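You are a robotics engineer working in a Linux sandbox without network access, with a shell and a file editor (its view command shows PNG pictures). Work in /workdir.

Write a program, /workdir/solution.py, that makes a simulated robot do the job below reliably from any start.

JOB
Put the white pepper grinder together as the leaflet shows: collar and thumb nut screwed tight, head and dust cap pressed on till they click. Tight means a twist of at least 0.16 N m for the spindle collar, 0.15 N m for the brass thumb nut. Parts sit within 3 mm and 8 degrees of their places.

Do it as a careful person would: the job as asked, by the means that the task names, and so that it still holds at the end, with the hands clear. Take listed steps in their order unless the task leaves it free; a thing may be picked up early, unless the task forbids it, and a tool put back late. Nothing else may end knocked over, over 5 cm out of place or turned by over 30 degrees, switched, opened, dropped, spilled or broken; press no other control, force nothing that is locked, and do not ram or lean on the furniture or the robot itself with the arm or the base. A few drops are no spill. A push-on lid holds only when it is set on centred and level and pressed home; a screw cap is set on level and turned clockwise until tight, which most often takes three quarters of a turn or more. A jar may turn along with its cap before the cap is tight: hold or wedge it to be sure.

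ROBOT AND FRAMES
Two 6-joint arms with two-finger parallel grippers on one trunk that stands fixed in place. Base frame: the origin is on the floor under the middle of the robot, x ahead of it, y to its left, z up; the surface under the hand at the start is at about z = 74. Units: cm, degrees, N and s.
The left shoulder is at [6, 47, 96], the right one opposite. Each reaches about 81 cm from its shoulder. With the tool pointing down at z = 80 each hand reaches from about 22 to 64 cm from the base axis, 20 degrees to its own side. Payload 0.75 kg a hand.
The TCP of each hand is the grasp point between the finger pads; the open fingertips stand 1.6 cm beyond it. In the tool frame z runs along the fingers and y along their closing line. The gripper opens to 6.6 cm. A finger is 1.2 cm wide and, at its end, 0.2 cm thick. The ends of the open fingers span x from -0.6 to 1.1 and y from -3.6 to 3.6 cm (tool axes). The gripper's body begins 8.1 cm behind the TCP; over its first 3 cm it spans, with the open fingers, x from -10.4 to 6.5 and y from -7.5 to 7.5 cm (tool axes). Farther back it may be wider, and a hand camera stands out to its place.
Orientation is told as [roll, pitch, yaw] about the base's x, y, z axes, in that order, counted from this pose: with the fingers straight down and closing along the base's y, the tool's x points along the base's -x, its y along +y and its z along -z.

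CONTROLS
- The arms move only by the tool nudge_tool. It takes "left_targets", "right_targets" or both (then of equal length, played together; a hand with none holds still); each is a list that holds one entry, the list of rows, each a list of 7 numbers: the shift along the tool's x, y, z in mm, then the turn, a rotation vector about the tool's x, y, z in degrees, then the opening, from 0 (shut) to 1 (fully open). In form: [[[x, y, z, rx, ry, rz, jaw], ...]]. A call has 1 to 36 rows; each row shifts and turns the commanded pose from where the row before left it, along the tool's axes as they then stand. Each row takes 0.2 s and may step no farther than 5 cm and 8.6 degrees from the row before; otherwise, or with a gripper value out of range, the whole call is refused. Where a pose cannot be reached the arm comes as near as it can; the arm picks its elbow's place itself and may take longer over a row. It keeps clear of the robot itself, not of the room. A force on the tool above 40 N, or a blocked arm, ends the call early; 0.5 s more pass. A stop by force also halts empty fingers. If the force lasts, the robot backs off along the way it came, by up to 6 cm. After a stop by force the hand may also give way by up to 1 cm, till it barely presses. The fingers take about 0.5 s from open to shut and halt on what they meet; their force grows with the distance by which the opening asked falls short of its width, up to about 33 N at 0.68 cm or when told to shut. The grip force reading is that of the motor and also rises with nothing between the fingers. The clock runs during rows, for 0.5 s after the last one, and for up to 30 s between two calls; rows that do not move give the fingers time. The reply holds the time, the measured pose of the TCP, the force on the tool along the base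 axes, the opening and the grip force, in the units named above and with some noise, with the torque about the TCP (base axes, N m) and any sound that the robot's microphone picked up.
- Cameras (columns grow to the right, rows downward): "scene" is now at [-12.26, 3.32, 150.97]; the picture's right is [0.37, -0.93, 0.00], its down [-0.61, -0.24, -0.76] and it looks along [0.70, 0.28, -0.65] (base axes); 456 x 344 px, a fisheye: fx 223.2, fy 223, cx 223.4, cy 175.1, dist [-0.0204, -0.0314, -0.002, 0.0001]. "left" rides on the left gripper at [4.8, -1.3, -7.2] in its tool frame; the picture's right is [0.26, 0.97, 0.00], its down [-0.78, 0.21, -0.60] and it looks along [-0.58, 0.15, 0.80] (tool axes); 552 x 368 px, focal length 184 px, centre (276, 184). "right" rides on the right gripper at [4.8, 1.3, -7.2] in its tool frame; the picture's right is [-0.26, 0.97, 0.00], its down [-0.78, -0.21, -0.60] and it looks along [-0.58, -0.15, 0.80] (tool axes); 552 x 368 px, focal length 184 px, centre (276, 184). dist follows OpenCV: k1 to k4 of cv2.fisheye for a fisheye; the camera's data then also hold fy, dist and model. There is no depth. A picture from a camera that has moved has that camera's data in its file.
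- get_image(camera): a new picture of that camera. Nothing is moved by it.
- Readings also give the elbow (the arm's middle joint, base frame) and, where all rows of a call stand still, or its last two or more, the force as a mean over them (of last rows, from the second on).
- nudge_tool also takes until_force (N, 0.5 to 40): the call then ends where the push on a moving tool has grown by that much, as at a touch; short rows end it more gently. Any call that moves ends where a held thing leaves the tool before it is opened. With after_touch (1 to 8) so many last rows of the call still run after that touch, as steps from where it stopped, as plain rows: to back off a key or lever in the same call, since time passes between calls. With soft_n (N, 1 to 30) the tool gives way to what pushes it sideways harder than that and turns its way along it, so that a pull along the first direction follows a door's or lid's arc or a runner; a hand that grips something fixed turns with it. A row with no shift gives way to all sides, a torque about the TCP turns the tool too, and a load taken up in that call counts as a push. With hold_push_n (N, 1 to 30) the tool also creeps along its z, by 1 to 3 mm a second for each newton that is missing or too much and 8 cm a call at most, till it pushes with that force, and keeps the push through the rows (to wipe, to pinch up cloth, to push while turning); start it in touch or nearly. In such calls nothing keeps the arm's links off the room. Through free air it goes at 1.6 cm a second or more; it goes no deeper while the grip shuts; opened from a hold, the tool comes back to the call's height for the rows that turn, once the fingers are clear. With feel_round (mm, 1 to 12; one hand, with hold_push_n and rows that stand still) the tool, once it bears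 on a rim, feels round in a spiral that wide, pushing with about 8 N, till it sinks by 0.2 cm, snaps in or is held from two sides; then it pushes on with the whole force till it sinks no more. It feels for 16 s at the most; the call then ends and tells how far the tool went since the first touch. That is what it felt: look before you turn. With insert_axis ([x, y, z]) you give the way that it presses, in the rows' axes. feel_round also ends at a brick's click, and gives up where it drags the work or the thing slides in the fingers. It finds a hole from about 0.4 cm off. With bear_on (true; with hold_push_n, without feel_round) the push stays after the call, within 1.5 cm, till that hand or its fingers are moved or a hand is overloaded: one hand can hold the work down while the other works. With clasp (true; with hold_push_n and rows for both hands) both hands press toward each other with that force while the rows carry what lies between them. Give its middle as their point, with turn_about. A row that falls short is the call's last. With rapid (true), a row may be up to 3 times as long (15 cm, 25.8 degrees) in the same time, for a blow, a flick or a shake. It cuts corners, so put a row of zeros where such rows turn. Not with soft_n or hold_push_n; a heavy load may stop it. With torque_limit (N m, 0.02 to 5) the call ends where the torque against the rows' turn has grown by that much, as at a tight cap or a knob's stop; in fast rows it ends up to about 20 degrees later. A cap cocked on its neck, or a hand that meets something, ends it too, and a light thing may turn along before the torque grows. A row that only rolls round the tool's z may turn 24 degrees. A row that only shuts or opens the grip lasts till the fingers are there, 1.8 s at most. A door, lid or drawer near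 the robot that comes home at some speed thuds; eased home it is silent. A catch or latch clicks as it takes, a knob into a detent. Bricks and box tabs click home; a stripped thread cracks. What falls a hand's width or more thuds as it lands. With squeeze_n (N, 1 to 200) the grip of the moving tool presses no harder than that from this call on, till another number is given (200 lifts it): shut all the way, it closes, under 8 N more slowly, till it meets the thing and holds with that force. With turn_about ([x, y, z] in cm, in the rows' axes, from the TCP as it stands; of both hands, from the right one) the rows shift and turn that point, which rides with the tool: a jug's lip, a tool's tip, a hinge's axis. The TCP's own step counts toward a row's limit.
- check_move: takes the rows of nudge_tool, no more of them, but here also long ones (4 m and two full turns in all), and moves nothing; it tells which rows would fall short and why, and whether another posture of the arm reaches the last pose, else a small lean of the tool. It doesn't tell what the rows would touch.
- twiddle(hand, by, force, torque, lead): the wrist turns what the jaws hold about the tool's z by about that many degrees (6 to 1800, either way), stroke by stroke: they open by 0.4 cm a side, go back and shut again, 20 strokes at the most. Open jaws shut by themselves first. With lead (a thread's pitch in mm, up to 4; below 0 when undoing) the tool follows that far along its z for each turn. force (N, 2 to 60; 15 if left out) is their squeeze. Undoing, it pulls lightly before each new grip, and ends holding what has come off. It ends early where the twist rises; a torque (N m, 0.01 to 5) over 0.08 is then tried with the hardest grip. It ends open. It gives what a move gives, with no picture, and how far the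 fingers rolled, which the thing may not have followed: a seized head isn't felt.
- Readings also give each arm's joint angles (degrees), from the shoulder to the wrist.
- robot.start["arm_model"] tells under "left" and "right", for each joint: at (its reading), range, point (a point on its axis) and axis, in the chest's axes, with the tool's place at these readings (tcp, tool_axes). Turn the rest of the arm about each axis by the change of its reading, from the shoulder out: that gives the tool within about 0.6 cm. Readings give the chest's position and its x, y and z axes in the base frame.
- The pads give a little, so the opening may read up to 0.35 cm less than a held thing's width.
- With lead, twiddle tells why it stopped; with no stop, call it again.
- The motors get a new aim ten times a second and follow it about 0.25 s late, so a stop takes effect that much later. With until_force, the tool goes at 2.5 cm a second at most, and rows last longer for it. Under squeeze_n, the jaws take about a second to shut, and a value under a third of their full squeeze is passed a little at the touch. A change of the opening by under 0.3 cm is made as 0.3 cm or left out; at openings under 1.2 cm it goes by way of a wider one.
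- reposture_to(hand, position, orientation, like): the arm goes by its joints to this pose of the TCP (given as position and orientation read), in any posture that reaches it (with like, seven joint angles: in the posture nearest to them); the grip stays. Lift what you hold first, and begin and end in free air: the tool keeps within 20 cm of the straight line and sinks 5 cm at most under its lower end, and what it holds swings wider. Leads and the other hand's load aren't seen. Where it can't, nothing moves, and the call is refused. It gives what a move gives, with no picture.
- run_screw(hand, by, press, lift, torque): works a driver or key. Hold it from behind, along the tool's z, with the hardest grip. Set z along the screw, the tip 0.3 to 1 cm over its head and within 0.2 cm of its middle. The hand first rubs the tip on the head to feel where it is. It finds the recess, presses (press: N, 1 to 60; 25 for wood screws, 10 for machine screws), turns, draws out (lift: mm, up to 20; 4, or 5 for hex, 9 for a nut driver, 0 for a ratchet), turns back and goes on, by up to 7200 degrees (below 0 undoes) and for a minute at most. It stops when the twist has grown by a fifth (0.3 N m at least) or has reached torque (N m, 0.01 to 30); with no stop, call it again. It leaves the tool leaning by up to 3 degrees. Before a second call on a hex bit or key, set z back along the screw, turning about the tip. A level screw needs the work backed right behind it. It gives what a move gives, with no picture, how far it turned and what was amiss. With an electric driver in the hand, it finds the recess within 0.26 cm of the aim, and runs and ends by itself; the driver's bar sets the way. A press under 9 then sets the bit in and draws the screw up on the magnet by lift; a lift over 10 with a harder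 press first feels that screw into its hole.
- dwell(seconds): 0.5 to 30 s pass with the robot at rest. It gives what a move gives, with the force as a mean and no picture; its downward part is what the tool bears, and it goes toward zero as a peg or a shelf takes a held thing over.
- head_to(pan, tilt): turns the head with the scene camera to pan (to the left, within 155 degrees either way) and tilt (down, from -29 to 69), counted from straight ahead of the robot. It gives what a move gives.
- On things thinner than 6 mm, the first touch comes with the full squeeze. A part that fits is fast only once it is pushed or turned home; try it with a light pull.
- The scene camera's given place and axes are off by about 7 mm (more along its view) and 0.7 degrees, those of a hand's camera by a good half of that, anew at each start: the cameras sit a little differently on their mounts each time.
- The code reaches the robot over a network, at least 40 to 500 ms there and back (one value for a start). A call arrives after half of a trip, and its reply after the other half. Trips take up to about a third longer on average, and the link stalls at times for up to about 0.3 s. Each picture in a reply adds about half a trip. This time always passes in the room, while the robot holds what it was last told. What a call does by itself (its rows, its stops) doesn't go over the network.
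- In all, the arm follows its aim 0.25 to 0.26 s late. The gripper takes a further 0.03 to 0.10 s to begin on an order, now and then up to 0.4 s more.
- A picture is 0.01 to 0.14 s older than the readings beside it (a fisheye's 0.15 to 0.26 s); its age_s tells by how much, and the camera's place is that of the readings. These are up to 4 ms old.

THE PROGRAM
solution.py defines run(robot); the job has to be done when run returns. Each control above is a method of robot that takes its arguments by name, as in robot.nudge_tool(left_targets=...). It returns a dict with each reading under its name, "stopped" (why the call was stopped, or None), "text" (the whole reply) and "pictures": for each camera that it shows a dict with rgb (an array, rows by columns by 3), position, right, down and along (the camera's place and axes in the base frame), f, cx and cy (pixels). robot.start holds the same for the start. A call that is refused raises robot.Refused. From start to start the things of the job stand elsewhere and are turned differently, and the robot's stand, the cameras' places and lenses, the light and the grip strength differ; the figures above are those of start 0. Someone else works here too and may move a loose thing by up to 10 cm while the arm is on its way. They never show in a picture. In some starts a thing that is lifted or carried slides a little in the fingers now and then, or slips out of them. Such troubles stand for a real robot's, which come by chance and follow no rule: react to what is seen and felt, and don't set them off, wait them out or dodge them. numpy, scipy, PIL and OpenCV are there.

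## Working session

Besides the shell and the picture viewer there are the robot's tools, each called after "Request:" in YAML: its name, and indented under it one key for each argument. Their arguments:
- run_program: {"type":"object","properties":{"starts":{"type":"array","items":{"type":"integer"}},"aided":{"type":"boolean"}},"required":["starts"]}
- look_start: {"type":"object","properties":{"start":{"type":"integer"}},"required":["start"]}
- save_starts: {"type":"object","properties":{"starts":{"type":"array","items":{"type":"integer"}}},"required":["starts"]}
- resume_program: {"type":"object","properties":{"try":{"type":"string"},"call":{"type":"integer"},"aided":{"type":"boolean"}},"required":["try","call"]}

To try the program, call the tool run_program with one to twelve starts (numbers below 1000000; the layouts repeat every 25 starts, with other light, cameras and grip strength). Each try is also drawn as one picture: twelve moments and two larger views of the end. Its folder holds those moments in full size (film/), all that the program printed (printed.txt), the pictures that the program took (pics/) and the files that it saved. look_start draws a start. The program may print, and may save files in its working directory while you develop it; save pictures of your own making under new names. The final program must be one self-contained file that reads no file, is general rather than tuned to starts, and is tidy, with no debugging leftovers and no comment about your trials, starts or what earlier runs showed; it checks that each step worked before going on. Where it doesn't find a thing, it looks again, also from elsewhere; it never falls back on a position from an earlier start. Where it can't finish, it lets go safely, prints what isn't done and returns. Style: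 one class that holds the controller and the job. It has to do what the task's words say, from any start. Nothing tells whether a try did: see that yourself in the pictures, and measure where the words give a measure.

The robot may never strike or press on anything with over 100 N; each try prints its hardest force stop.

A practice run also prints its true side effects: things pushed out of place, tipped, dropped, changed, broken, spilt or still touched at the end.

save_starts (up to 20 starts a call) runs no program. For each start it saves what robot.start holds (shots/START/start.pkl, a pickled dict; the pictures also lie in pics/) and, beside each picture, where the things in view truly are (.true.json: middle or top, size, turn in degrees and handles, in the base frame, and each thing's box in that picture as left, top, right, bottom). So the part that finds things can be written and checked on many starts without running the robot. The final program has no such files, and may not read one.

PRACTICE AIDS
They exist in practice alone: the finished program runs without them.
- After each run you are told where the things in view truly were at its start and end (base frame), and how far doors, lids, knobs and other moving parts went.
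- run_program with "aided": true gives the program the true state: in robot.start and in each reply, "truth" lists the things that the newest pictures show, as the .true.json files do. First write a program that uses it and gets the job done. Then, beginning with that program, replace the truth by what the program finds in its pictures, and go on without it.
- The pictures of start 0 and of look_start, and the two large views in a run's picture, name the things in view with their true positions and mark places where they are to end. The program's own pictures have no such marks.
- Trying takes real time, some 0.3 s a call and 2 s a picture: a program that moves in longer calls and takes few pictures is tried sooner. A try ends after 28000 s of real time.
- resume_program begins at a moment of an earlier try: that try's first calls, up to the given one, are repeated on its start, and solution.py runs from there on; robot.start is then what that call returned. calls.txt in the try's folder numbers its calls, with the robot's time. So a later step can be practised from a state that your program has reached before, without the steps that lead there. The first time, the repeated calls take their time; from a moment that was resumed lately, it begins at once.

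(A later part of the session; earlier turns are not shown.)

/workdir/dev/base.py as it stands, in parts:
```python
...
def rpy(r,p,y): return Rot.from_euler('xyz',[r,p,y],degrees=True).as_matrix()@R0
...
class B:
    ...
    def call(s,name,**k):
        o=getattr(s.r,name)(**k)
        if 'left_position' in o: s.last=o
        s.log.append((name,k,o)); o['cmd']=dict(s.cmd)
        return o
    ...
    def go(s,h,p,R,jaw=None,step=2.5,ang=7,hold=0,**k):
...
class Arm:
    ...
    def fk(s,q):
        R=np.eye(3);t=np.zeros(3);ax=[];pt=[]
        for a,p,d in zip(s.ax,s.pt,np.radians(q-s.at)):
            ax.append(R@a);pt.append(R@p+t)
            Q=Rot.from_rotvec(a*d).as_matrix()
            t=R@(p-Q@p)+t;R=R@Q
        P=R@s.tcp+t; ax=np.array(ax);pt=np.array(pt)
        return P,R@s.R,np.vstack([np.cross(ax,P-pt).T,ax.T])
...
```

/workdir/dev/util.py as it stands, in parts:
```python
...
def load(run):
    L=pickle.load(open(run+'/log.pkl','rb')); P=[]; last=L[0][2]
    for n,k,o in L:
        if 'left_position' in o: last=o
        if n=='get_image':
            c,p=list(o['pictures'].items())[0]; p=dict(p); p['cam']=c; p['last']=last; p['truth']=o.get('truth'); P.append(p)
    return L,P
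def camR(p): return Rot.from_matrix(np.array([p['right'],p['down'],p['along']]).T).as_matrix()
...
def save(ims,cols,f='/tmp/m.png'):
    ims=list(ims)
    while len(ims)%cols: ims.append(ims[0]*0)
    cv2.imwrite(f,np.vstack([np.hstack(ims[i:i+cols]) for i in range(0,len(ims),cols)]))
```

View /tmp/m.png

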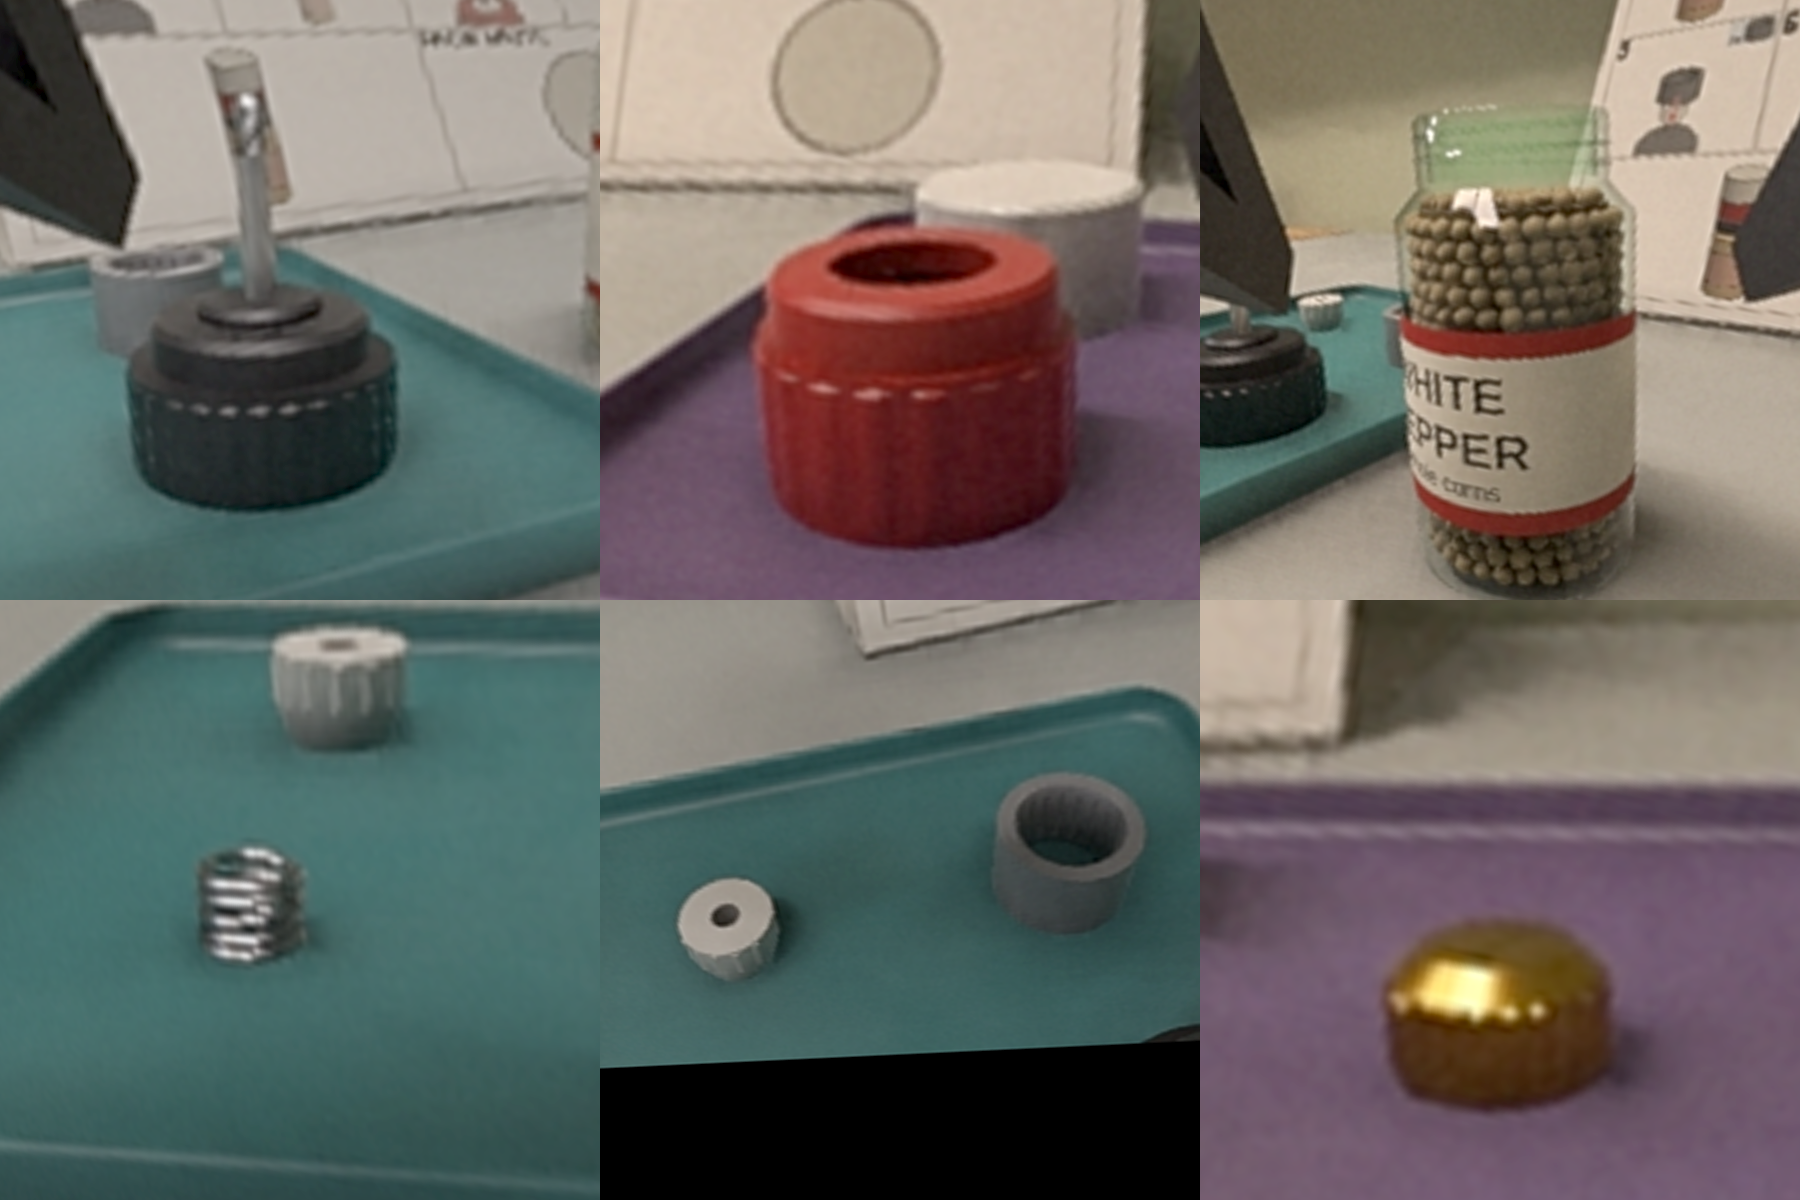

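```bash
cd /workdir; cat > dev/ba.py <<'EOF'
exec(open('/workdir/dev/util.py').read())
import json,sys
# vertices (r,z); rings = indexes, walls = pairs
M={
'collar':dict(v=[(2.45,0),(2.45,2.0),(2.0,2.0),(2.0,2.7),(1.1,2.75),(1.1,3.0),(.28,3.0),(.28,6.7)],rings=[0,1,3,5],walls=[(0,1),(2,3),(6,7)],poly=[0,1,2,3,4,5,6,7]),
'ring':dict(v=[(1.75,0),(1.75,2.2),(1.3,2.2),(1.2,0)],rings=[0,1,2,3],walls=[(0,1)],poly=[0,1,2,3],hollow=True),
'cone':dict(v=[(.8,0),(1.1,1.6),(.33,1.6)],rings=[0,1,2],walls=[(0,1)],poly=[0,1,2]),
'spring':dict(v=[(.63,0.03),(.63,.97)],rings=[0,1],walls=[(0,1)],poly=[0,1]),
'head':dict(v=[(2.45,0),(2.45,2.55),(2.27,2.6),(2.27,3.5),(1.3,3.6)],rings=[0,1,3,4],walls=[(0,1),(2,3)],poly=[0,1,2,3,4]),
'nut':dict(v=[(1.18,0),(1.18,1.05),(.8,1.5)],rings=[0,1,2],walls=[(0,1)],poly=[0,1,2]),
'cap':dict(v=[(2.6,0),(2.55,3.0)],rings=[0,1],walls=[(0,1)],poly=[0,1]),
'jar':dict(v=[(2.5,1.4),(2.5,1.9),(2.5,5.1),(2.5,5.6)],rings=[0,1,2,3],walls=[(0,3)],poly=[0,1,2,3]),
'tray':dict(v=[(1.5,1.35),(1.2,0.1)],rings=[0,1],walls=[],poly=[]),
}
NAMES={'spindle collar':'collar','ring burr':'ring','cone burr':'cone','coil spring':'spring','grinder head':'head','brass thumb nut':'nut','dust cap':'cap','white pepper jar':'jar','teal tray':'tray','purple tray':'tray'}
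def occ(m):
    im=np.zeros((600,200),'u1')
    if not m['poly']: return im
    P=[m['v'][i] for i in m['poly']]
    if not m.get('hollow'): P=[(-1,P[0][1])]+P+[(-1,P[-1][1])]
    cv2.fillPoly(im,[np.round((np.array(P)+[0,.5])*50).astype('i4')],1)
    return cv2.erode(im,np.ones((3,3),'u1'))
def hidden(X,C,things,O):
    d=C-X; d/=np.linalg.norm(d,axis=1)[:,None]
    hid=np.zeros(len(X),bool)
    s=np.r_[np.arange(.05,3,.05),np.arange(3,16,.15)]
    Y=X[:,None]+d[:,None]*s[None,:,None]
    for t in things:
        if t['k']=='tray': continue
        Z=Y-t['p']; r=np.clip(np.hypot(Z[...,0],Z[...,1])*50+.5,0,199).astype(int); z=np.clip((Z[...,2]+.5)*50+.5,0,599).astype(int)
        hid|=O[t['k']][z,r].any(1)
    return hid
def samples(t,C,f):
    m=M[t['k']]; v=np.array(m['v'],float); out=[]  # X,T,radial,i0,i1,w
    c=C-t['p']; D=np.linalg.norm(c)
    if t['k']=='tray':
        for side in range(4):
            a=np.radians(t['yaw']+90*side); e=np.array([np.cos(a),np.sin(a),0]); g=np.array([-e[1],e[0],0])
            near=(c@e>10)
            i=1 if (near and (c@e-10)>0.4*c[2]) else 0
            if near and i==0: continue
            for s in np.arange(-7.5,7.6,.5): out.append((t['p']+e*(8.5+v[i,0])+g*s+[0,0,v[i,1]],g,e,i,i,0))
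    else:
        for i in m['rings']:
            n=int(np.clip(2*np.pi*v[i,0]*f/D/3,10,70))
            for a in np.arange(n)*2*np.pi/n:
                e=np.array([np.cos(a),np.sin(a),0]); out.append((t['p']+e*v[i,0]+[0,0,v[i,1]],np.array([-e[1],e[0],0]),e,i,i,0))
        rho=np.hypot(c[0],c[1]); ph=np.arctan2(c[1],c[0])
        for i,j in m['walls']:
            dr,dz=v[j]-v[i]; k=(v[i,0]+dr/dz*(c[2]-v[i,1]))/rho
            if abs(k)>.95: continue
            n=max(1,int(dz*rho/D*f/D/3))
            for sg in(-1,1):
                a=ph+sg*np.arccos(k); e=np.array([np.cos(a),np.sin(a),0])
                for w in (np.arange(n)+.5)/n:
                    out.append((t['p']+e*(v[i,0]+w*dr)+[0,0,v[i,1]+w*dz],e*dr+[0,0,dz],e,i,j,w))
    return [np.array(a) for a in zip(*out)] if out else None
def proj(X,p):
    c=(X-p['C'])@p['R']; return c[:,:2]/c[:,2:]*p['f']+[p['cx']-.5,p['cy']-.5],c
def prep(p):
    p['C']=p['position'].copy(); p['R']=camR(p); im=p['rgb'].astype('f4'); p['im']=cv2.GaussianBlur(im,(0,0),.7)
    b=cv2.GaussianBlur(im,(0,0),1.5)
    gx=cv2.Sobel(b,-1,1,0)/8; gy=cv2.Sobel(b,-1,0,1)/8
    p['J']=np.dstack([(gx*gx).sum(2),(gx*gy).sum(2),(gy*gy).sum(2)])
def fmask(P,h):
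    S=np.array([p['rgb'].max(2) for p in P if p['cam']==h]); m=(np.percentile(S,70,axis=0)<75).astype('u1')
    return cv2.dilate(cv2.morphologyEx(m,cv2.MORPH_OPEN,np.ones((3,3))),np.ones((9,9)))
def contour(p,things,O):
    A=[]
    for ti,t in enumerate(things):
        if np.linalg.norm(t['p']-p['C'])>(45 if t['k']=='tray' else 38): continue
        s=samples(t,p['C'],p['f'])
        if s is not None: A.append(s+[np.full(len(s[0]),ti)])
    X,T,E,I,Jx,W,TI=[np.concatenate(a) for a in zip(*A)]
    uv,c=proj(X,p); uv2,_=proj(X+T*.01,p); t=uv2-uv; t/=np.linalg.norm(t,axis=1)[:,None]+1e-9; n=np.c_[-t[:,1],t[:,0]]
    ok=(c[:,2]>1)&(uv[:,0]>4)&(uv[:,0]<547)&(uv[:,1]>4)&(uv[:,1]<363)
    ok[ok]&=p['mask'][uv[ok,1].astype(int),uv[ok,0].astype(int)]==0
    ok[ok]&=~hidden(X[ok],p['C'],things,O)
    return [a[ok] for a in (X,uv,c,t,n,E,I,Jx,W,TI)]
def search(im,uv,t,n,w):
    s=np.arange(-w-1,w+1.01,.5)
    pr=0
    for k in(-1.5,0,1.5):
        G=(uv+k*t)[:,None]+n[:,None]*s[None,:,None]
        pr=pr+cv2.remap(im,G[...,0].astype('f4'),G[...,1].astype('f4'),cv2.INTER_LINEAR,borderMode=cv2.BORDER_REPLICATE)/3
    g=np.linalg.norm(pr[:,2:]-pr[:,:-2],axis=2); s=s[1:-1]
    pk=(g[:,1:-1]>=g[:,2:])&(g[:,1:-1]>g[:,:-2])
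    sc=np.where(pk,np.minimum(g[:,1:-1],25)*np.exp(-.5*(s[1:-1]/(.7*w))**2),0); i=sc.argmax(1)+1; r=np.arange(len(i))
    a,b,c=g[r,i-1],g[r,i],g[r,i+1]
    return s[i]+.5*np.clip(.5*(a-c)/(a-2*b+c-1e-9),-.5,.5),np.where(sc.max(1)>0,b,0)
def coarse(p,things,O):
    X,uv,c,t,n,*_=contour(p,things,O); tcp=np.array(p['last'][p['cam']+'_position']); C0,R0_=p['C'].copy(),p['R'].copy()
    rng=np.random.default_rng(0); mu=np.zeros(6); sd=np.r_[[.5]*3,[2.5]*3]
    for it in range(14):
        cand=mu+sd*rng.standard_normal((700,6)); Q=Rot.from_rotvec(cand[:,3:],degrees=True).as_matrix()
        Cs=tcp+Q@(C0-tcp)+cand[:,:3]; cc=np.einsum('knj,kji->kni',X[None]-Cs[:,None],Q@R0_)
        u=cc[...,:2]/cc[...,2:]*p['f']+[p['cx']-.5,p['cy']-.5]
        Jv=cv2.remap(p['J'],u[...,0].astype('f4'),u[...,1].astype('f4'),cv2.INTER_LINEAR)
        g=np.sqrt(np.maximum(0,Jv[...,0]*n[:,0]**2+2*Jv[...,1]*n[:,0]*n[:,1]+Jv[...,2]*n[:,1]**2))
        sc=(g/(g+6)).mean(1); e=cand[np.argsort(-sc)[:25]]; best=cand[sc.argmax()]
        mu=e.mean(0); sd=.5*sd+.5*e.std(0)
    Q=Rot.from_rotvec(best[3:],degrees=True).as_matrix(); p['C']=tcp+Q@(C0-tcp)+best[:3]; p['R']=Q@R0_
    return sc.max()
def lin(p,things,O,w):
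    X,uv,c,t,n,E,I,Jx,W,TI=contour(p,things,O)
    d,g=search(p['im'],uv,t,n,w)
    gc=p['f']/c[:,2:]*np.c_[n,-(n*c[:,:2]).sum(1)/c[:,2]]; G=gc@p['R'].T
    wt=(g>2)*np.minimum(g/12,1)/(1+(d/(.25*w))**2)
    Jc=np.c_[-G,-np.cross(X-p['C'],G)]
    return d,wt,Jc,G,E,I,Jx,W,TI,uv,n,(n*c[:,:2]).sum(1)/c[:,2]
def upd(p,x): p['C']=p['C']+x[:3]; p['R']=Rot.from_rotvec(x[3:]).as_matrix()@p['R']
def fitcam(p,things,O,ws=(6,5,4,3,3,2,2)):
    for w in ws:
        d,wt,Jc,*_=lin(p,things,O,w); upd(p,np.linalg.solve(Jc.T@(Jc*wt[:,None])+np.diag([1,1,1,300,300,300]),Jc.T@(d*wt)))
    return np.sum(wt)/len(wt)
def draw(p,things,O,sc=2):
    X,uv,*_=contour(p,things,O); im=cv2.resize(p['rgb'][...,::-1],None,fx=sc,fy=sc,interpolation=cv2.INTER_CUBIC)
    for u in (uv+.5)*sc-.5: im[int(u[1]+.5),int(u[0]+.5)]=(0,255,255)
    return im[::-1,::-1]
def getthings(L):
    T={}
    for n,k,o in L:
        for th in o.get('truth') or []: T[th['name']]=th
    return [dict(k=NAMES[n],name=n,p=np.r_[t['centre'][:2],t['foot_top_z'][0]],yaw=t['yaw']) for n,t in T.items() if n in NAMES]
def bundle(P,things,its=8,fitf=True):
    for it in range(its):
        O={k:occ(m) for k,m in M.items()}
        off={};n=0
        for k,m in M.items(): off[k]=n; n+=2*len(m['v'])
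        nv=n; n+=3*len(things); nf=n; n+=2
        H=np.zeros((n,n)); b=np.zeros(n); keep=[]; rs=[]
        if it==0: x0=np.zeros(n); 
        for p in P:
            d,wt,Jc,G,E,I,Jx,W,TI,uv,nn,jf=lin(p,things,O,2.5 if it<3 else 2)
            A=np.zeros((len(d),n)); r=np.arange(len(d)); o=np.array([off[things[i]['k']] for i in TI]); gr=(G*E).sum(1)
            for idx,ww in((I,1-W),(Jx,W)): A[r,o+2*idx]+=gr*ww; A[r,o+2*idx+1]+=G[:,2]*ww
            A[r,nv+3*TI]=G[:,0]; A[r,nv+3*TI+1]=G[:,1]
            for ti,t in enumerate(things):
                if t['k']=='tray':
                    m=TI==ti
                    if m.any():
                        X=contour(p,things,O)[0][m]-t['p']; A[m,nv+3*ti+2]=(G[m,1]*X[:,0]-G[m,0]*X[:,1])*np.pi/180
            A[:,nf+(p['cam']=='right')]=jf
            Hc=np.linalg.inv(Jc.T@(Jc*wt[:,None])+np.diag([1,1,1,300,300,300])); B_=Jc.T@(A*wt[:,None]); bc=Jc.T@(d*wt)
            H+=A.T@(A*wt[:,None])-B_.T@Hc@B_; b+=A.T@(d*wt)-B_.T@Hc@bc; keep.append((Hc,B_,bc)); rs.append(np.sqrt((d*d*wt).sum()/wt.sum()))
        pw=np.r_[np.full(nv,1/.15**2),np.tile([1/.02**2,1/.02**2,1/.3**2],len(things)),[1/3**2 if fitf else 1e6]*2]
        for k,m in M.items():
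            for i in m.get('fix',[]): pw[off[k]+i]=1e6
        x=np.linalg.solve(H+np.diag(pw),b-pw*x0); x0+=x
        for k,m in M.items(): m['v']=np.array(m['v'])+x[off[k]:off[k]+2*len(m['v'])].reshape(-1,2)
        for ti,t in enumerate(things): t['p'][:2]+=x[nv+3*ti:nv+3*ti+2]; t['yaw']+=x[nv+3*ti+2]
        for p,(Hc,B_,bc) in zip(P,keep): upd(p,Hc@(bc-B_@x)); p['f']+=x[nf+(p['cam']=='right')]
        print(it,np.mean(rs),x0[nf:])
    for k,m in M.items(): print(k,np.round(m['v'],2).tolist())
def err(p):
    h=p['cam']; tcp=np.array(p['last'][h+'_position']); Q=p['R']@camR(p).T
    return p['C']+Q@(tcp-p['position'])-tcp,Rot.from_matrix(Q).as_rotvec(degrees=True)
def solve_run(run,**k):
    L,P=load(run); P=[p for p in P if p['cam']!='scene']; things=getthings(L); O={k:occ(m) for k,m in M.items()}
    mk={h:fmask(P,h) for h in('left','right')}
    for i,p in enumerate(P):
        prep(p); p['mask']=mk[p['cam']]; p['i']=i
        s=coarse(p,things,O); p['q']=fitcam(p,things,O)
    return L,P,things
if __name__=='__main__':
    M['collar']['fix']=[1];M['ring']['fix']=[1,3];M['cone']['fix']=[3];M['cap']['fix']=[1];M['head']['fix']=[1]
    L,P,things=solve_run(sys.argv[1])
    print([round(p['q'],2) for p in P])
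    good=[p for p in P if p['q']>.4]
    bundle(good,things)
    O={k:occ(m) for k,m in M.items()}
    for p in P:
        p['q']=fitcam(p,things,O,(3,2,2)); h=p['cam']
        print(p['i'],h[0],round(p['q'],2),np.array(p['last'][h+'_joint angles'])[Arm.J],*err(p))
    pickle.dump((P,things,M),open('/tmp/ba.pkl','wb'))
    save([draw(P[i],things,O)[250:,150:1050] for i in (3,18,23,43)],2)
EOF
time python3 dev/ba.py runs/006_start1
```

```text
[np.float64(0.66), np.float64(0.58), np.float64(0.5), np.float64(0.54), np.float64(0.55), np.float64(0.64), np.float64(0.55), np.float64(0.48), np.float64(0.48), np.float64(0.45), np.float64(0.54), np.float64(0.51), np.float64(0.54), np.float64(0.52), np.float64(0.49), np.float64(0.58), np.float64(0.54), np.float64(0.53), np.float64(0.57), np.float64(0.5), np.float64(0.76), np.float64(0.66), np.float64(0.61), np.float64(0.52), np.float64(0.52), np.float64(0.55), np.float64(0.5), np.float64(0.49), np.float64(0.51), np.float64(0.48), np.float64(0.51), np.float64(0.49), np.float64(0.54), np.float64(0.67), np.float64(0.56), np.float64(0.51), np.float64(0.46), np.float64(0.55), np.float64(0.47), np.float64(0.55), np.float64(0.58), np.float64(0.49), np.float64(0.43), np.float64(0.47), np.float64(0.56)]
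0 0.4712331002957916 [0.5  0.19]
1 0.4063790541795672 [0.88 0.22]
2 0.38343431056564464 [1.12 0.14]
3 0.3324241489472147 [ 1.23 -0.  ]
4 0.32507022137230385 [ 1.29 -0.21]
5 0.31619096602173896 [ 1.46 -0.39]
6 0.30804410487154815 [ 1.55 -0.5 ]
7 0.30342338440506433 [ 1.64 -0.51]
collar [[2.5, -0.0], [2.52, 1.9], [1.94, 2.01], [2.06, 2.61], [1.1, 2.75], [1.18, 2.96], [0.29, 3.0], [0.26, 6.7]]
ring [[1.73, -0.0], [1.76, 2.2], [1.29, 2.18], [1.27, 0.05]]
cone [[0.85, -0.0], [1.1, 1.6], [0.29, 1.61]]
spring [[0.59, 0.01], [0.56, 0.87]]
head [[2.48, 0.0], [2.52, 2.52], [2.24, 2.6], [2.2, 3.57], [1.31, 3.6]]
nut [[1.23, 0.05], [1.24, 1.08], [0.9, 1.53]]
cap [[2.6, 0.0], [2.61, 2.99]]
jar [[2.52, 1.7], [2.53, 2.18], [2.52, 5.25], [2.53, 5.73]]
tray [[1.4, 1.33], [1.42, 0.09]]
0 l 0.68 [34.2 20.3 73.2  0.6 86.4 34.2] [-0.61 -0.06 -0.03] [ 2.04 -1.71 -1.67]
1 l 0.7 [31.9 29.1 69.2  0.6 82.3  0. ] [-0.42  0.21  0.01] [ 1.83 -1.6  -1.77]
2 l 0.66 [29.7 38.1 59.6  0.6 82.6 -0.2] [-0.33  0.16  0.05] [ 2.06 -1.32 -1.73]
3 l 0.7 [27.7 38.2 67.5  0.6 74.8 -0.3] [-0.31  0.28  0.06] [ 1.75 -0.97 -2.16]
4 l 0.54 [27.7 38.2 67.5  0.6 74.9 44.6] [-0.31 -0.16 -0.17] [ 2.57 -1.01 -2.17]
5 l 0.64 [27.6 38.2 67.4  0.7 74.8 89.8] [-0.28 -0.42 -0.25] [ 2.6  -1.05 -2.21]
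6 l 0.53 [27.6 38.2 67.4  0.5 74.8 45.1] [-0.29 -0.19 -0.2 ] [ 2.64 -1.03 -2.18]
7 l 0.65 [ 27.6  38.2  67.2   0.7  74.8 -44.9] [-0.06  0.34  0.02] [ 1.65 -1.11 -2.  ]
8 l 0.57 [ 27.6  38.2  67.2   0.7  74.8 -90. ] [ 0.43  0.25 -0.09] [ 1.13 -0.29 -2.18]
9 l 0.62 [ 27.6  38.3  67.6   0.6  74.6 -45.3] [-0.04  0.34  0.  ] [ 1.65 -1.13 -2.  ]
10 l 0.69 [27.6 38.3 67.6  0.7 74.7 -0.5] [-0.34  0.26  0.03] [ 1.73 -1.08 -2.1 ]
11 l 0.64 [27.6 35.3 77.4  0.8 49.2 -0.3] [-0.36  0.05 -0.36] [ 1.98 -1.76 -2.06]
12 l 0.66 [26.7 32.3 88.   1.1 26.8 -0.7] [-0.34 -0.1  -0.41] [ 1.94 -1.53 -2.28]
13 l 0.7 [34.6 28.  87.5  0.3 66.2  0. ] [-0.36  0.23 -0.22] [ 1.63 -1.8  -2.15]
14 l 0.68 [ 39.2  12.3 118.6   1.1  30.2  -0.6] [-0.47  0.09 -0.42] [ 1.62 -2.04 -2.44]
15 l 0.7 [ 30.4   9.9 123.6   2.2  12.6  -2. ] [-0.54 -0.11 -0.36] [ 1.92 -1.66 -2.42]
16 l 0.64 [ 30.3  21.3 134.3  -1.2 -26.1   1.8] [-0.6  -0.51 -0.43] [ 1.66 -1.4  -2.42]
17 l 0.59 [ 25.4  24.7 132.2  -0.4 -26.8   1.1] [-0.56 -0.56 -0.39] [ 1.71 -1.31 -2.45]
18 l 0.65 [ 35.9  25.7 125.8  -0.1 -21.7   0.9] [-0.57 -0.41 -0.46] [ 1.63 -1.62 -2.42]
19 l 0.73 [ 35.9   8.6 105.    0.5  47.9   0.1] [-0.43  0.15 -0.14] [ 1.98 -1.7  -2.17]
20 r 0.76 [30.3 15.1 81.4  0.3 83.8 30.1] [ 0.33 -0.02 -1.12] [ 2.32 -2.55 -2.34]
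21 r 0.8 [27.5 23.  78.4  0.6 78.9 -0.1] [ 0.33  0.44 -0.99] [ 1.76 -2.38 -2.58]
22 r 0.74 [25.4 32.  69.5  0.6 78.9 -0.4] [ 0.42  0.5  -0.81] [ 1.13 -2.17 -2.44]
23 r 0.75 [23.4 32.6 75.6  0.7 71.4 -0.6] [ 0.4   0.33 -0.92] [ 1.57 -2.47 -2.56]
24 r 0.74 [ 23.4  32.9  76.2   0.6  70.8 -45.1] [ 0.19  0.69 -0.96] [ 1.68 -2.24 -2.36]
25 r 0.75 [ 23.4  32.9  76.4   0.7  70.6 -90.1] [-0.22  0.78 -0.94] [ 1.57 -1.83 -2.37]
26 r 0.74 [ 23.4  32.9  76.4   0.7  70.6 -45.6] [ 0.19  0.71 -0.94] [ 1.65 -2.19 -2.35]
27 r 0.67 [23.4 33.  76.4  0.8 70.7 44.3] [ 0.27 -0.18 -0.96] [ 1.84 -2.63 -2.55]
28 r 0.68 [23.4 33.  76.4  0.8 70.7 89.2] [ 0.02 -0.28 -0.89] [ 0.77 -2.19 -2.38]
29 r 0.68 [23.4 33.  76.4  0.8 70.7 44.7] [ 0.28 -0.2  -0.97] [ 1.84 -2.71 -2.58]
30 r 0.76 [23.3 33.  76.3  0.8 70.8 -0.4] [ 0.39  0.31 -0.95] [ 1.55 -2.5  -2.56]
31 r 0.72 [23.6 31.2 84.6  0.9 46.1 -0.4] [ 0.64  0.41 -0.39] [ 2.27 -2.27 -2.24]
32 r 0.78 [23.1 28.6 94.6  1.3 23.5 -0.9] [0.75 0.44 0.07] [ 2.42 -2.04 -2.29]
33 r 0.79 [29.5 23.3 95.3  0.4 62.5 -0.8] [ 0.33  0.52 -0.98] [ 1.66 -2.26 -2.6 ]
34 r 0.76 [ 34.2   7.8 125.6   1.   27.7  -1. ] [ 0.6   0.62 -0.55] [ 2.8  -1.87 -2.36]
35 r 0.74 [ 25.4   6.1 128.8   3.2  11.3  -3. ] [0.68 0.38 0.03] [ 2.65 -2.   -2.13]
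36 r 0.63 [ 25.4  19.5 139.   -0.5 -29.1   1. ] [0.86 0.35 0.57] [ 2.98 -1.62 -1.7 ]
37 r 0.65 [ 20.1  22.9 136.2  -1.5 -29.3   1.5] [0.77 0.11 0.6 ] [ 2.83 -1.9  -1.32]
38 r 0.62 [ 31.9  23.  132.1   0.4 -25.3   0. ] [0.79 0.48 0.57] [ 3.01 -1.37 -1.79]
39 r 0.77 [ 31.4   3.5 111.4   0.5  46.4  -0.5] [ 0.62  0.53 -0.45] [ 2.74 -1.71 -2.17]
40 r 0.7 [48.2 36.7 74.5  0.2 33.9 -0.1] [0.32 0.93 0.03] [ 3.39 -0.8  -1.96]
41 r 0.67 [48.2 36.5 88.8  3.9  4.9 -3.9] [0.32 0.84 0.48] [ 3.76 -0.39 -1.54]
42 r 0.71 [48.3 41.9 89.4  0.9 -1.4 -0.9] [0.3  0.82 0.48] [ 3.89 -0.11 -1.4 ]
43 r 0.69 [48.1 46.6 80.   4.8  3.3 -4.8] [0.35 0.85 0.52] [ 3.75 -0.13 -1.67]
44 r 0.65 [48.1 36.1 75.8  0.3 40.1 -0.5] [ 0.26  0.91 -0.11] [ 3.06 -0.99 -2.18]
real	1m33.530s
user	1m56.026s
sys	0m5.022s
```

View /tmp/m.png

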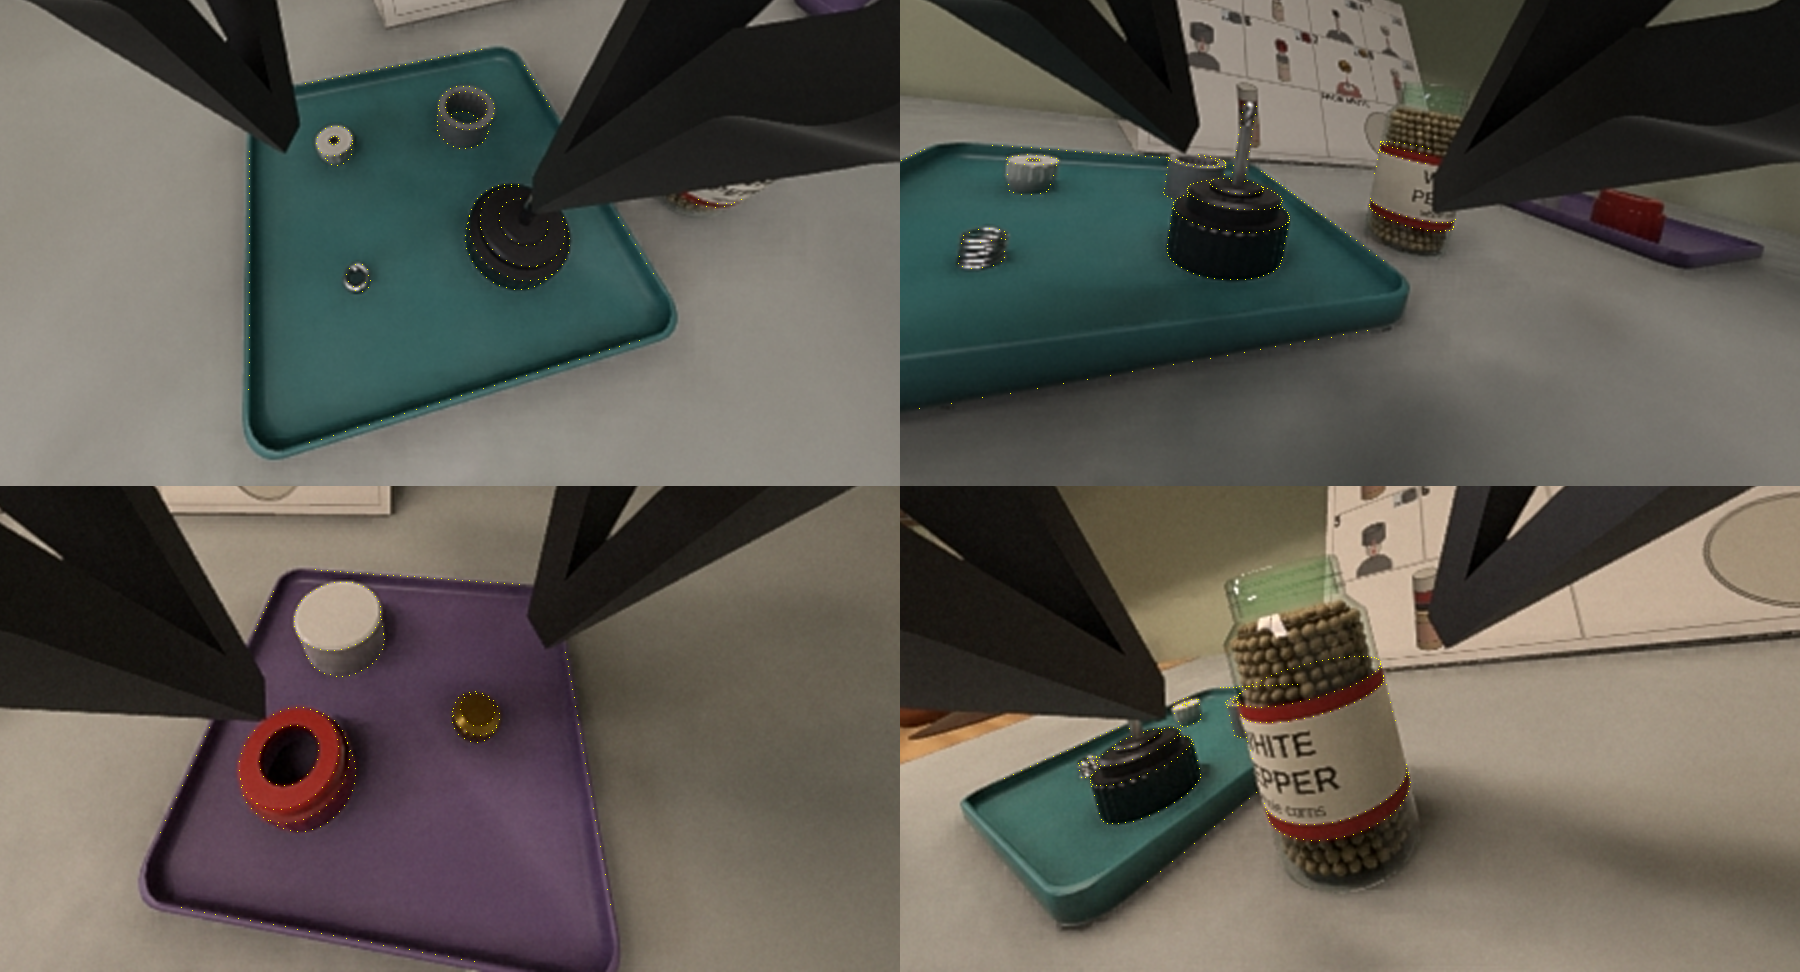

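```bash
cd /workdir; cat > dev/t3.py <<'EOF'
exec(open('/workdir/dev/util.py').read())
import sys
P,things,M=pickle.load(open('/tmp/ba.pkl','rb'))
st=pickle.load(open(sys.argv[1]+'/log.pkl','rb'))[0][2]
def skew(v): return np.array([[0,-v[2],v[1]],[v[2],0,-v[0]],[-v[1],v[0],0]])
for h in('left','right'):
    A=Arm(st,h); blocks={}; y=[]
    for p in P:
        if p['cam']!=h: continue
        q=np.array(p['last'][h+'_joint angles'])[Arm.J]; T,R,J=A.fk(q)
        Q=p['R']@camR(p).T; tcp=np.array(p['last'][h+'_position'])
        y.append(np.r_[p['C']+Q@(tcp-p['position'])-tcp,Rot.from_matrix(Q).as_rotvec(degrees=True)])
        k=np.pi/180; Jd=J.copy(); Jd[:3]*=k
        I=np.eye(3);Z=0*I
        add=lambda n,m: blocks.setdefault(n,[]).append(m)
        add('baseT',np.vstack([I,Z])); add('baseR',np.vstack([-skew(T-A.pt[1])*k,I]))
        add('tcpR',np.vstack([Z,I]))
        add('joint',Jd); add('gain',Jd*(q-A.at)/50)
        add('mountT',np.vstack([R,Z])); add('mountR',np.vstack([-skew(T-p['position'])@R*k,R]))
        add('sag',Jd[:,[1,2,4]]*J[2,[1,2,4]]/40)
    y=np.concatenate(y); w=np.tile([1/.05]*3+[1/.15]*3,len(y)//6)
    for names in (['baseT','tcpR'],['baseT','tcpR','mountT','mountR'],['joint','mountT','mountR'],['joint','mountT','mountR','sag'],['baseT','baseR','joint','mountT','mountR'],['baseT','baseR','joint','mountT','mountR','sag'],['baseT','tcpR','joint','mountT','mountR','sag'],['joint','mountT','mountR','sag','gain'],['baseT','baseR','joint','mountT','mountR','sag','gain']):
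        X=np.hstack([np.vstack(blocks[n]) for n in names]); x=np.linalg.solve((X*w[:,None]).T@(X*w[:,None])+np.eye(X.shape[1])*.5,(X*w[:,None]).T@(y*w))
        r=(y-X@x).reshape(-1,6); print(h,names,r.std(0)); print('     ',x)
EOF
python3 dev/t3.py runs/006_start1
```

```text
left ['baseT', 'tcpR'] [0.23 0.28 0.18 0.36 0.39 0.23]
      [-0.34 -0.01 -0.19  1.89 -1.36 -2.15]
left ['baseT', 'tcpR', 'mountT', 'mountR'] [0.15 0.22 0.1  0.17 0.3  0.24]
      [-0.02 -0.16 -0.12  2.13 -0.81 -2.27  0.56 -0.04  0.02 -0.09 -0.72 -0.11]
left ['joint', 'mountT', 'mountR'] [0.1  0.06 0.11 0.17 0.29 0.1 ]
      [ 0.72  0.35 -0.34 -1.82  0.22 -0.7   0.54  0.    0.   -0.57 -0.59  0.23]
left ['joint', 'mountT', 'mountR', 'sag'] [0.11 0.06 0.11 0.18 0.28 0.1 ]
      [ 0.72  0.74 -0.55 -1.82  0.23 -0.67  0.54  0.01 -0.04 -0.56 -0.6   0.26  0.25 -0.23  0.45]
left ['baseT', 'baseR', 'joint', 'mountT', 'mountR'] [0.09 0.04 0.1  0.16 0.21 0.1 ]
      [ 0.05 -0.37  0.02  0.28 -0.44 -0.22  0.22  0.19  0.25 -1.68  0.13 -0.69  0.56  0.08  0.07 -0.22 -0.66  0.47]
left ['baseT', 'baseR', 'joint', 'mountT', 'mountR', 'sag'] [0.08 0.05 0.1  0.15 0.19 0.1 ]
      [ 0.18 -0.49 -0.31  0.27 -0.5  -0.19  0.19 -1.11  1.09 -1.68  0.27 -0.74  0.54  0.07 -0.01 -0.2  -0.6   0.46 -0.67  0.63  0.29]
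left ['baseT', 'tcpR', 'joint', 'mountT', 'mountR', 'sag'] [0.07 0.05 0.1  0.16 0.2  0.09]
      [ 0.04 -0.67 -0.71  0.92  0.23 -0.73 -0.02 -2.18  1.39 -1.46 -0.   -0.54  0.56  0.06 -0.01 -0.23 -0.65  0.42 -0.83  0.75  0.19]
left ['joint', 'mountT', 'mountR', 'sag', 'gain'] [0.07 0.06 0.1  0.19 0.28 0.12]
      [ 1.05  0.22 -0.9  -1.81  0.75 -0.7   0.51  0.01  0.15 -0.57 -0.55  0.25  0.16 -0.49 -0.26  0.54  0.55  0.54 -0.62  0.47 -0.02]
left ['baseT', 'baseR', 'joint', 'mountT', 'mountR', 'sag', 'gain'] [0.05 0.04 0.09 0.15 0.19 0.13]
      [ 0.13 -0.46  0.02  0.04 -0.91 -0.39  0.39  0.13  0.07 -1.67  0.65 -0.68  0.54  0.09  0.3  -0.2  -0.63  0.54  0.14 -0.39 -0.95  0.66  0.92  0.54 -0.22  0.53 -0.03]
right ['baseT', 'tcpR'] [0.25 0.34 0.62 0.84 0.75 0.38]
      [ 0.41  0.45 -0.38  2.36 -1.81 -2.18]
right ['baseT', 'tcpR', 'mountT', 'mountR'] [0.15 0.15 0.21 0.45 0.25 0.15]
      [-0.42  0.03  0.19  1.42 -2.    0.15 -0.87  0.11  0.99 -0.13 -0.48  2.68]
right ['joint', 'mountT', 'mountR'] [0.14 0.11 0.11 0.33 0.14 0.12]
      [ 0.26 -1.48  2.11  0.3  -2.85  1.5  -0.43 -0.06  1.17 -0.16 -0.63  1.07]
right ['joint', 'mountT', 'mountR', 'sag'] [0.13 0.11 0.09 0.32 0.15 0.12]
      [ 0.26 -2.34  2.31  0.3  -2.94  1.46 -0.46 -0.05  1.25 -0.16 -0.54  1.11 -0.52  0.02  0.03]
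right ['baseT', 'baseR', 'joint', 'mountT', 'mountR'] [0.05 0.07 0.05 0.26 0.15 0.12]
      [-0.79 -0.36 -0.04 -0.05 -0.12  0.08  0.08 -0.21  0.2   0.43 -2.53  1.26 -0.56 -0.06  1.07 -0.21 -0.3   1.18]
right ['baseT', 'baseR', 'joint', 'mountT', 'mountR', 'sag'] [0.05 0.06 0.05 0.26 0.16 0.12]
      [-0.78 -0.32 -0.09 -0.07 -0.    0.06  0.06 -0.46  0.07  0.41 -2.51  1.22 -0.57 -0.06  1.06 -0.2  -0.28  1.19 -0.05 -0.25  0.16]
right ['baseT', 'tcpR', 'joint', 'mountT', 'mountR', 'sag'] [0.05 0.06 0.05 0.26 0.16 0.12]
      [-0.76 -0.34 -0.17 -0.05  0.1  -0.14  0.16 -0.72  0.18  0.37 -2.54  1.12 -0.56 -0.07  1.06 -0.2  -0.3   1.19 -0.17 -0.19  0.13]
right ['joint', 'mountT', 'mountR', 'sag', 'gain'] [0.05 0.09 0.07 0.3  0.16 0.15]
      [ 0.46 -1.2   1.82  0.4  -3.41  1.   -0.45 -0.02  1.25 -0.1  -0.53  1.48  0.56 -0.87  2.55  0.56  0.63 -0.38  1.55 -0.82  0.03]
right ['baseT', 'baseR', 'joint', 'mountT', 'mountR', 'sag', 'gain'] [0.04 0.06 0.05 0.25 0.14 0.12]
      [-0.67 -0.24 -0.27 -0.12  0.06  0.07  0.07 -0.84  0.47  0.39 -2.75  1.29 -0.56 -0.07  0.99 -0.2  -0.27  1.14 -0.02 -0.26  1.73  0.05  0.01 -0.24  1.18 -0.48  0.03]
```

```bash
cd /workdir; cat > dev/e4.py <<'EOF'
def run(robot):
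    b=B(robot); b.verbose=True
    b.go('left',[28,25,92],rpy(0,10,-60)); b.go('right',[28,-25,92],rpy(0,10,60))
    for h in ('left','right'):
        for j in (1,.75,.5,.25,0):
            b.go(h,*b.cmd[h],jaw=j,hold=3); b.call('get_image',camera=h)
        b.go(h,*b.cmd[h],jaw=1,hold=3)
    if abs(robot.start['left_position'][0]-32.29)<.1:
        b.go('left',[36,12,88],rpy(0,0,0))
        b.go('right',[36,-8,95],rpy(0,-45,85)); b.call('get_image',camera='right')
        b.go('left',[36,12,88],rpy(0,0,-90)); b.call('get_image',camera='right')
        b.go('left',[36,12,88],rpy(0,0,90)); b.call('get_image',camera='right')
    b.save()
EOF
cat dev/base.py dev/e4.py > solution.py
```

```text
(no output)
```

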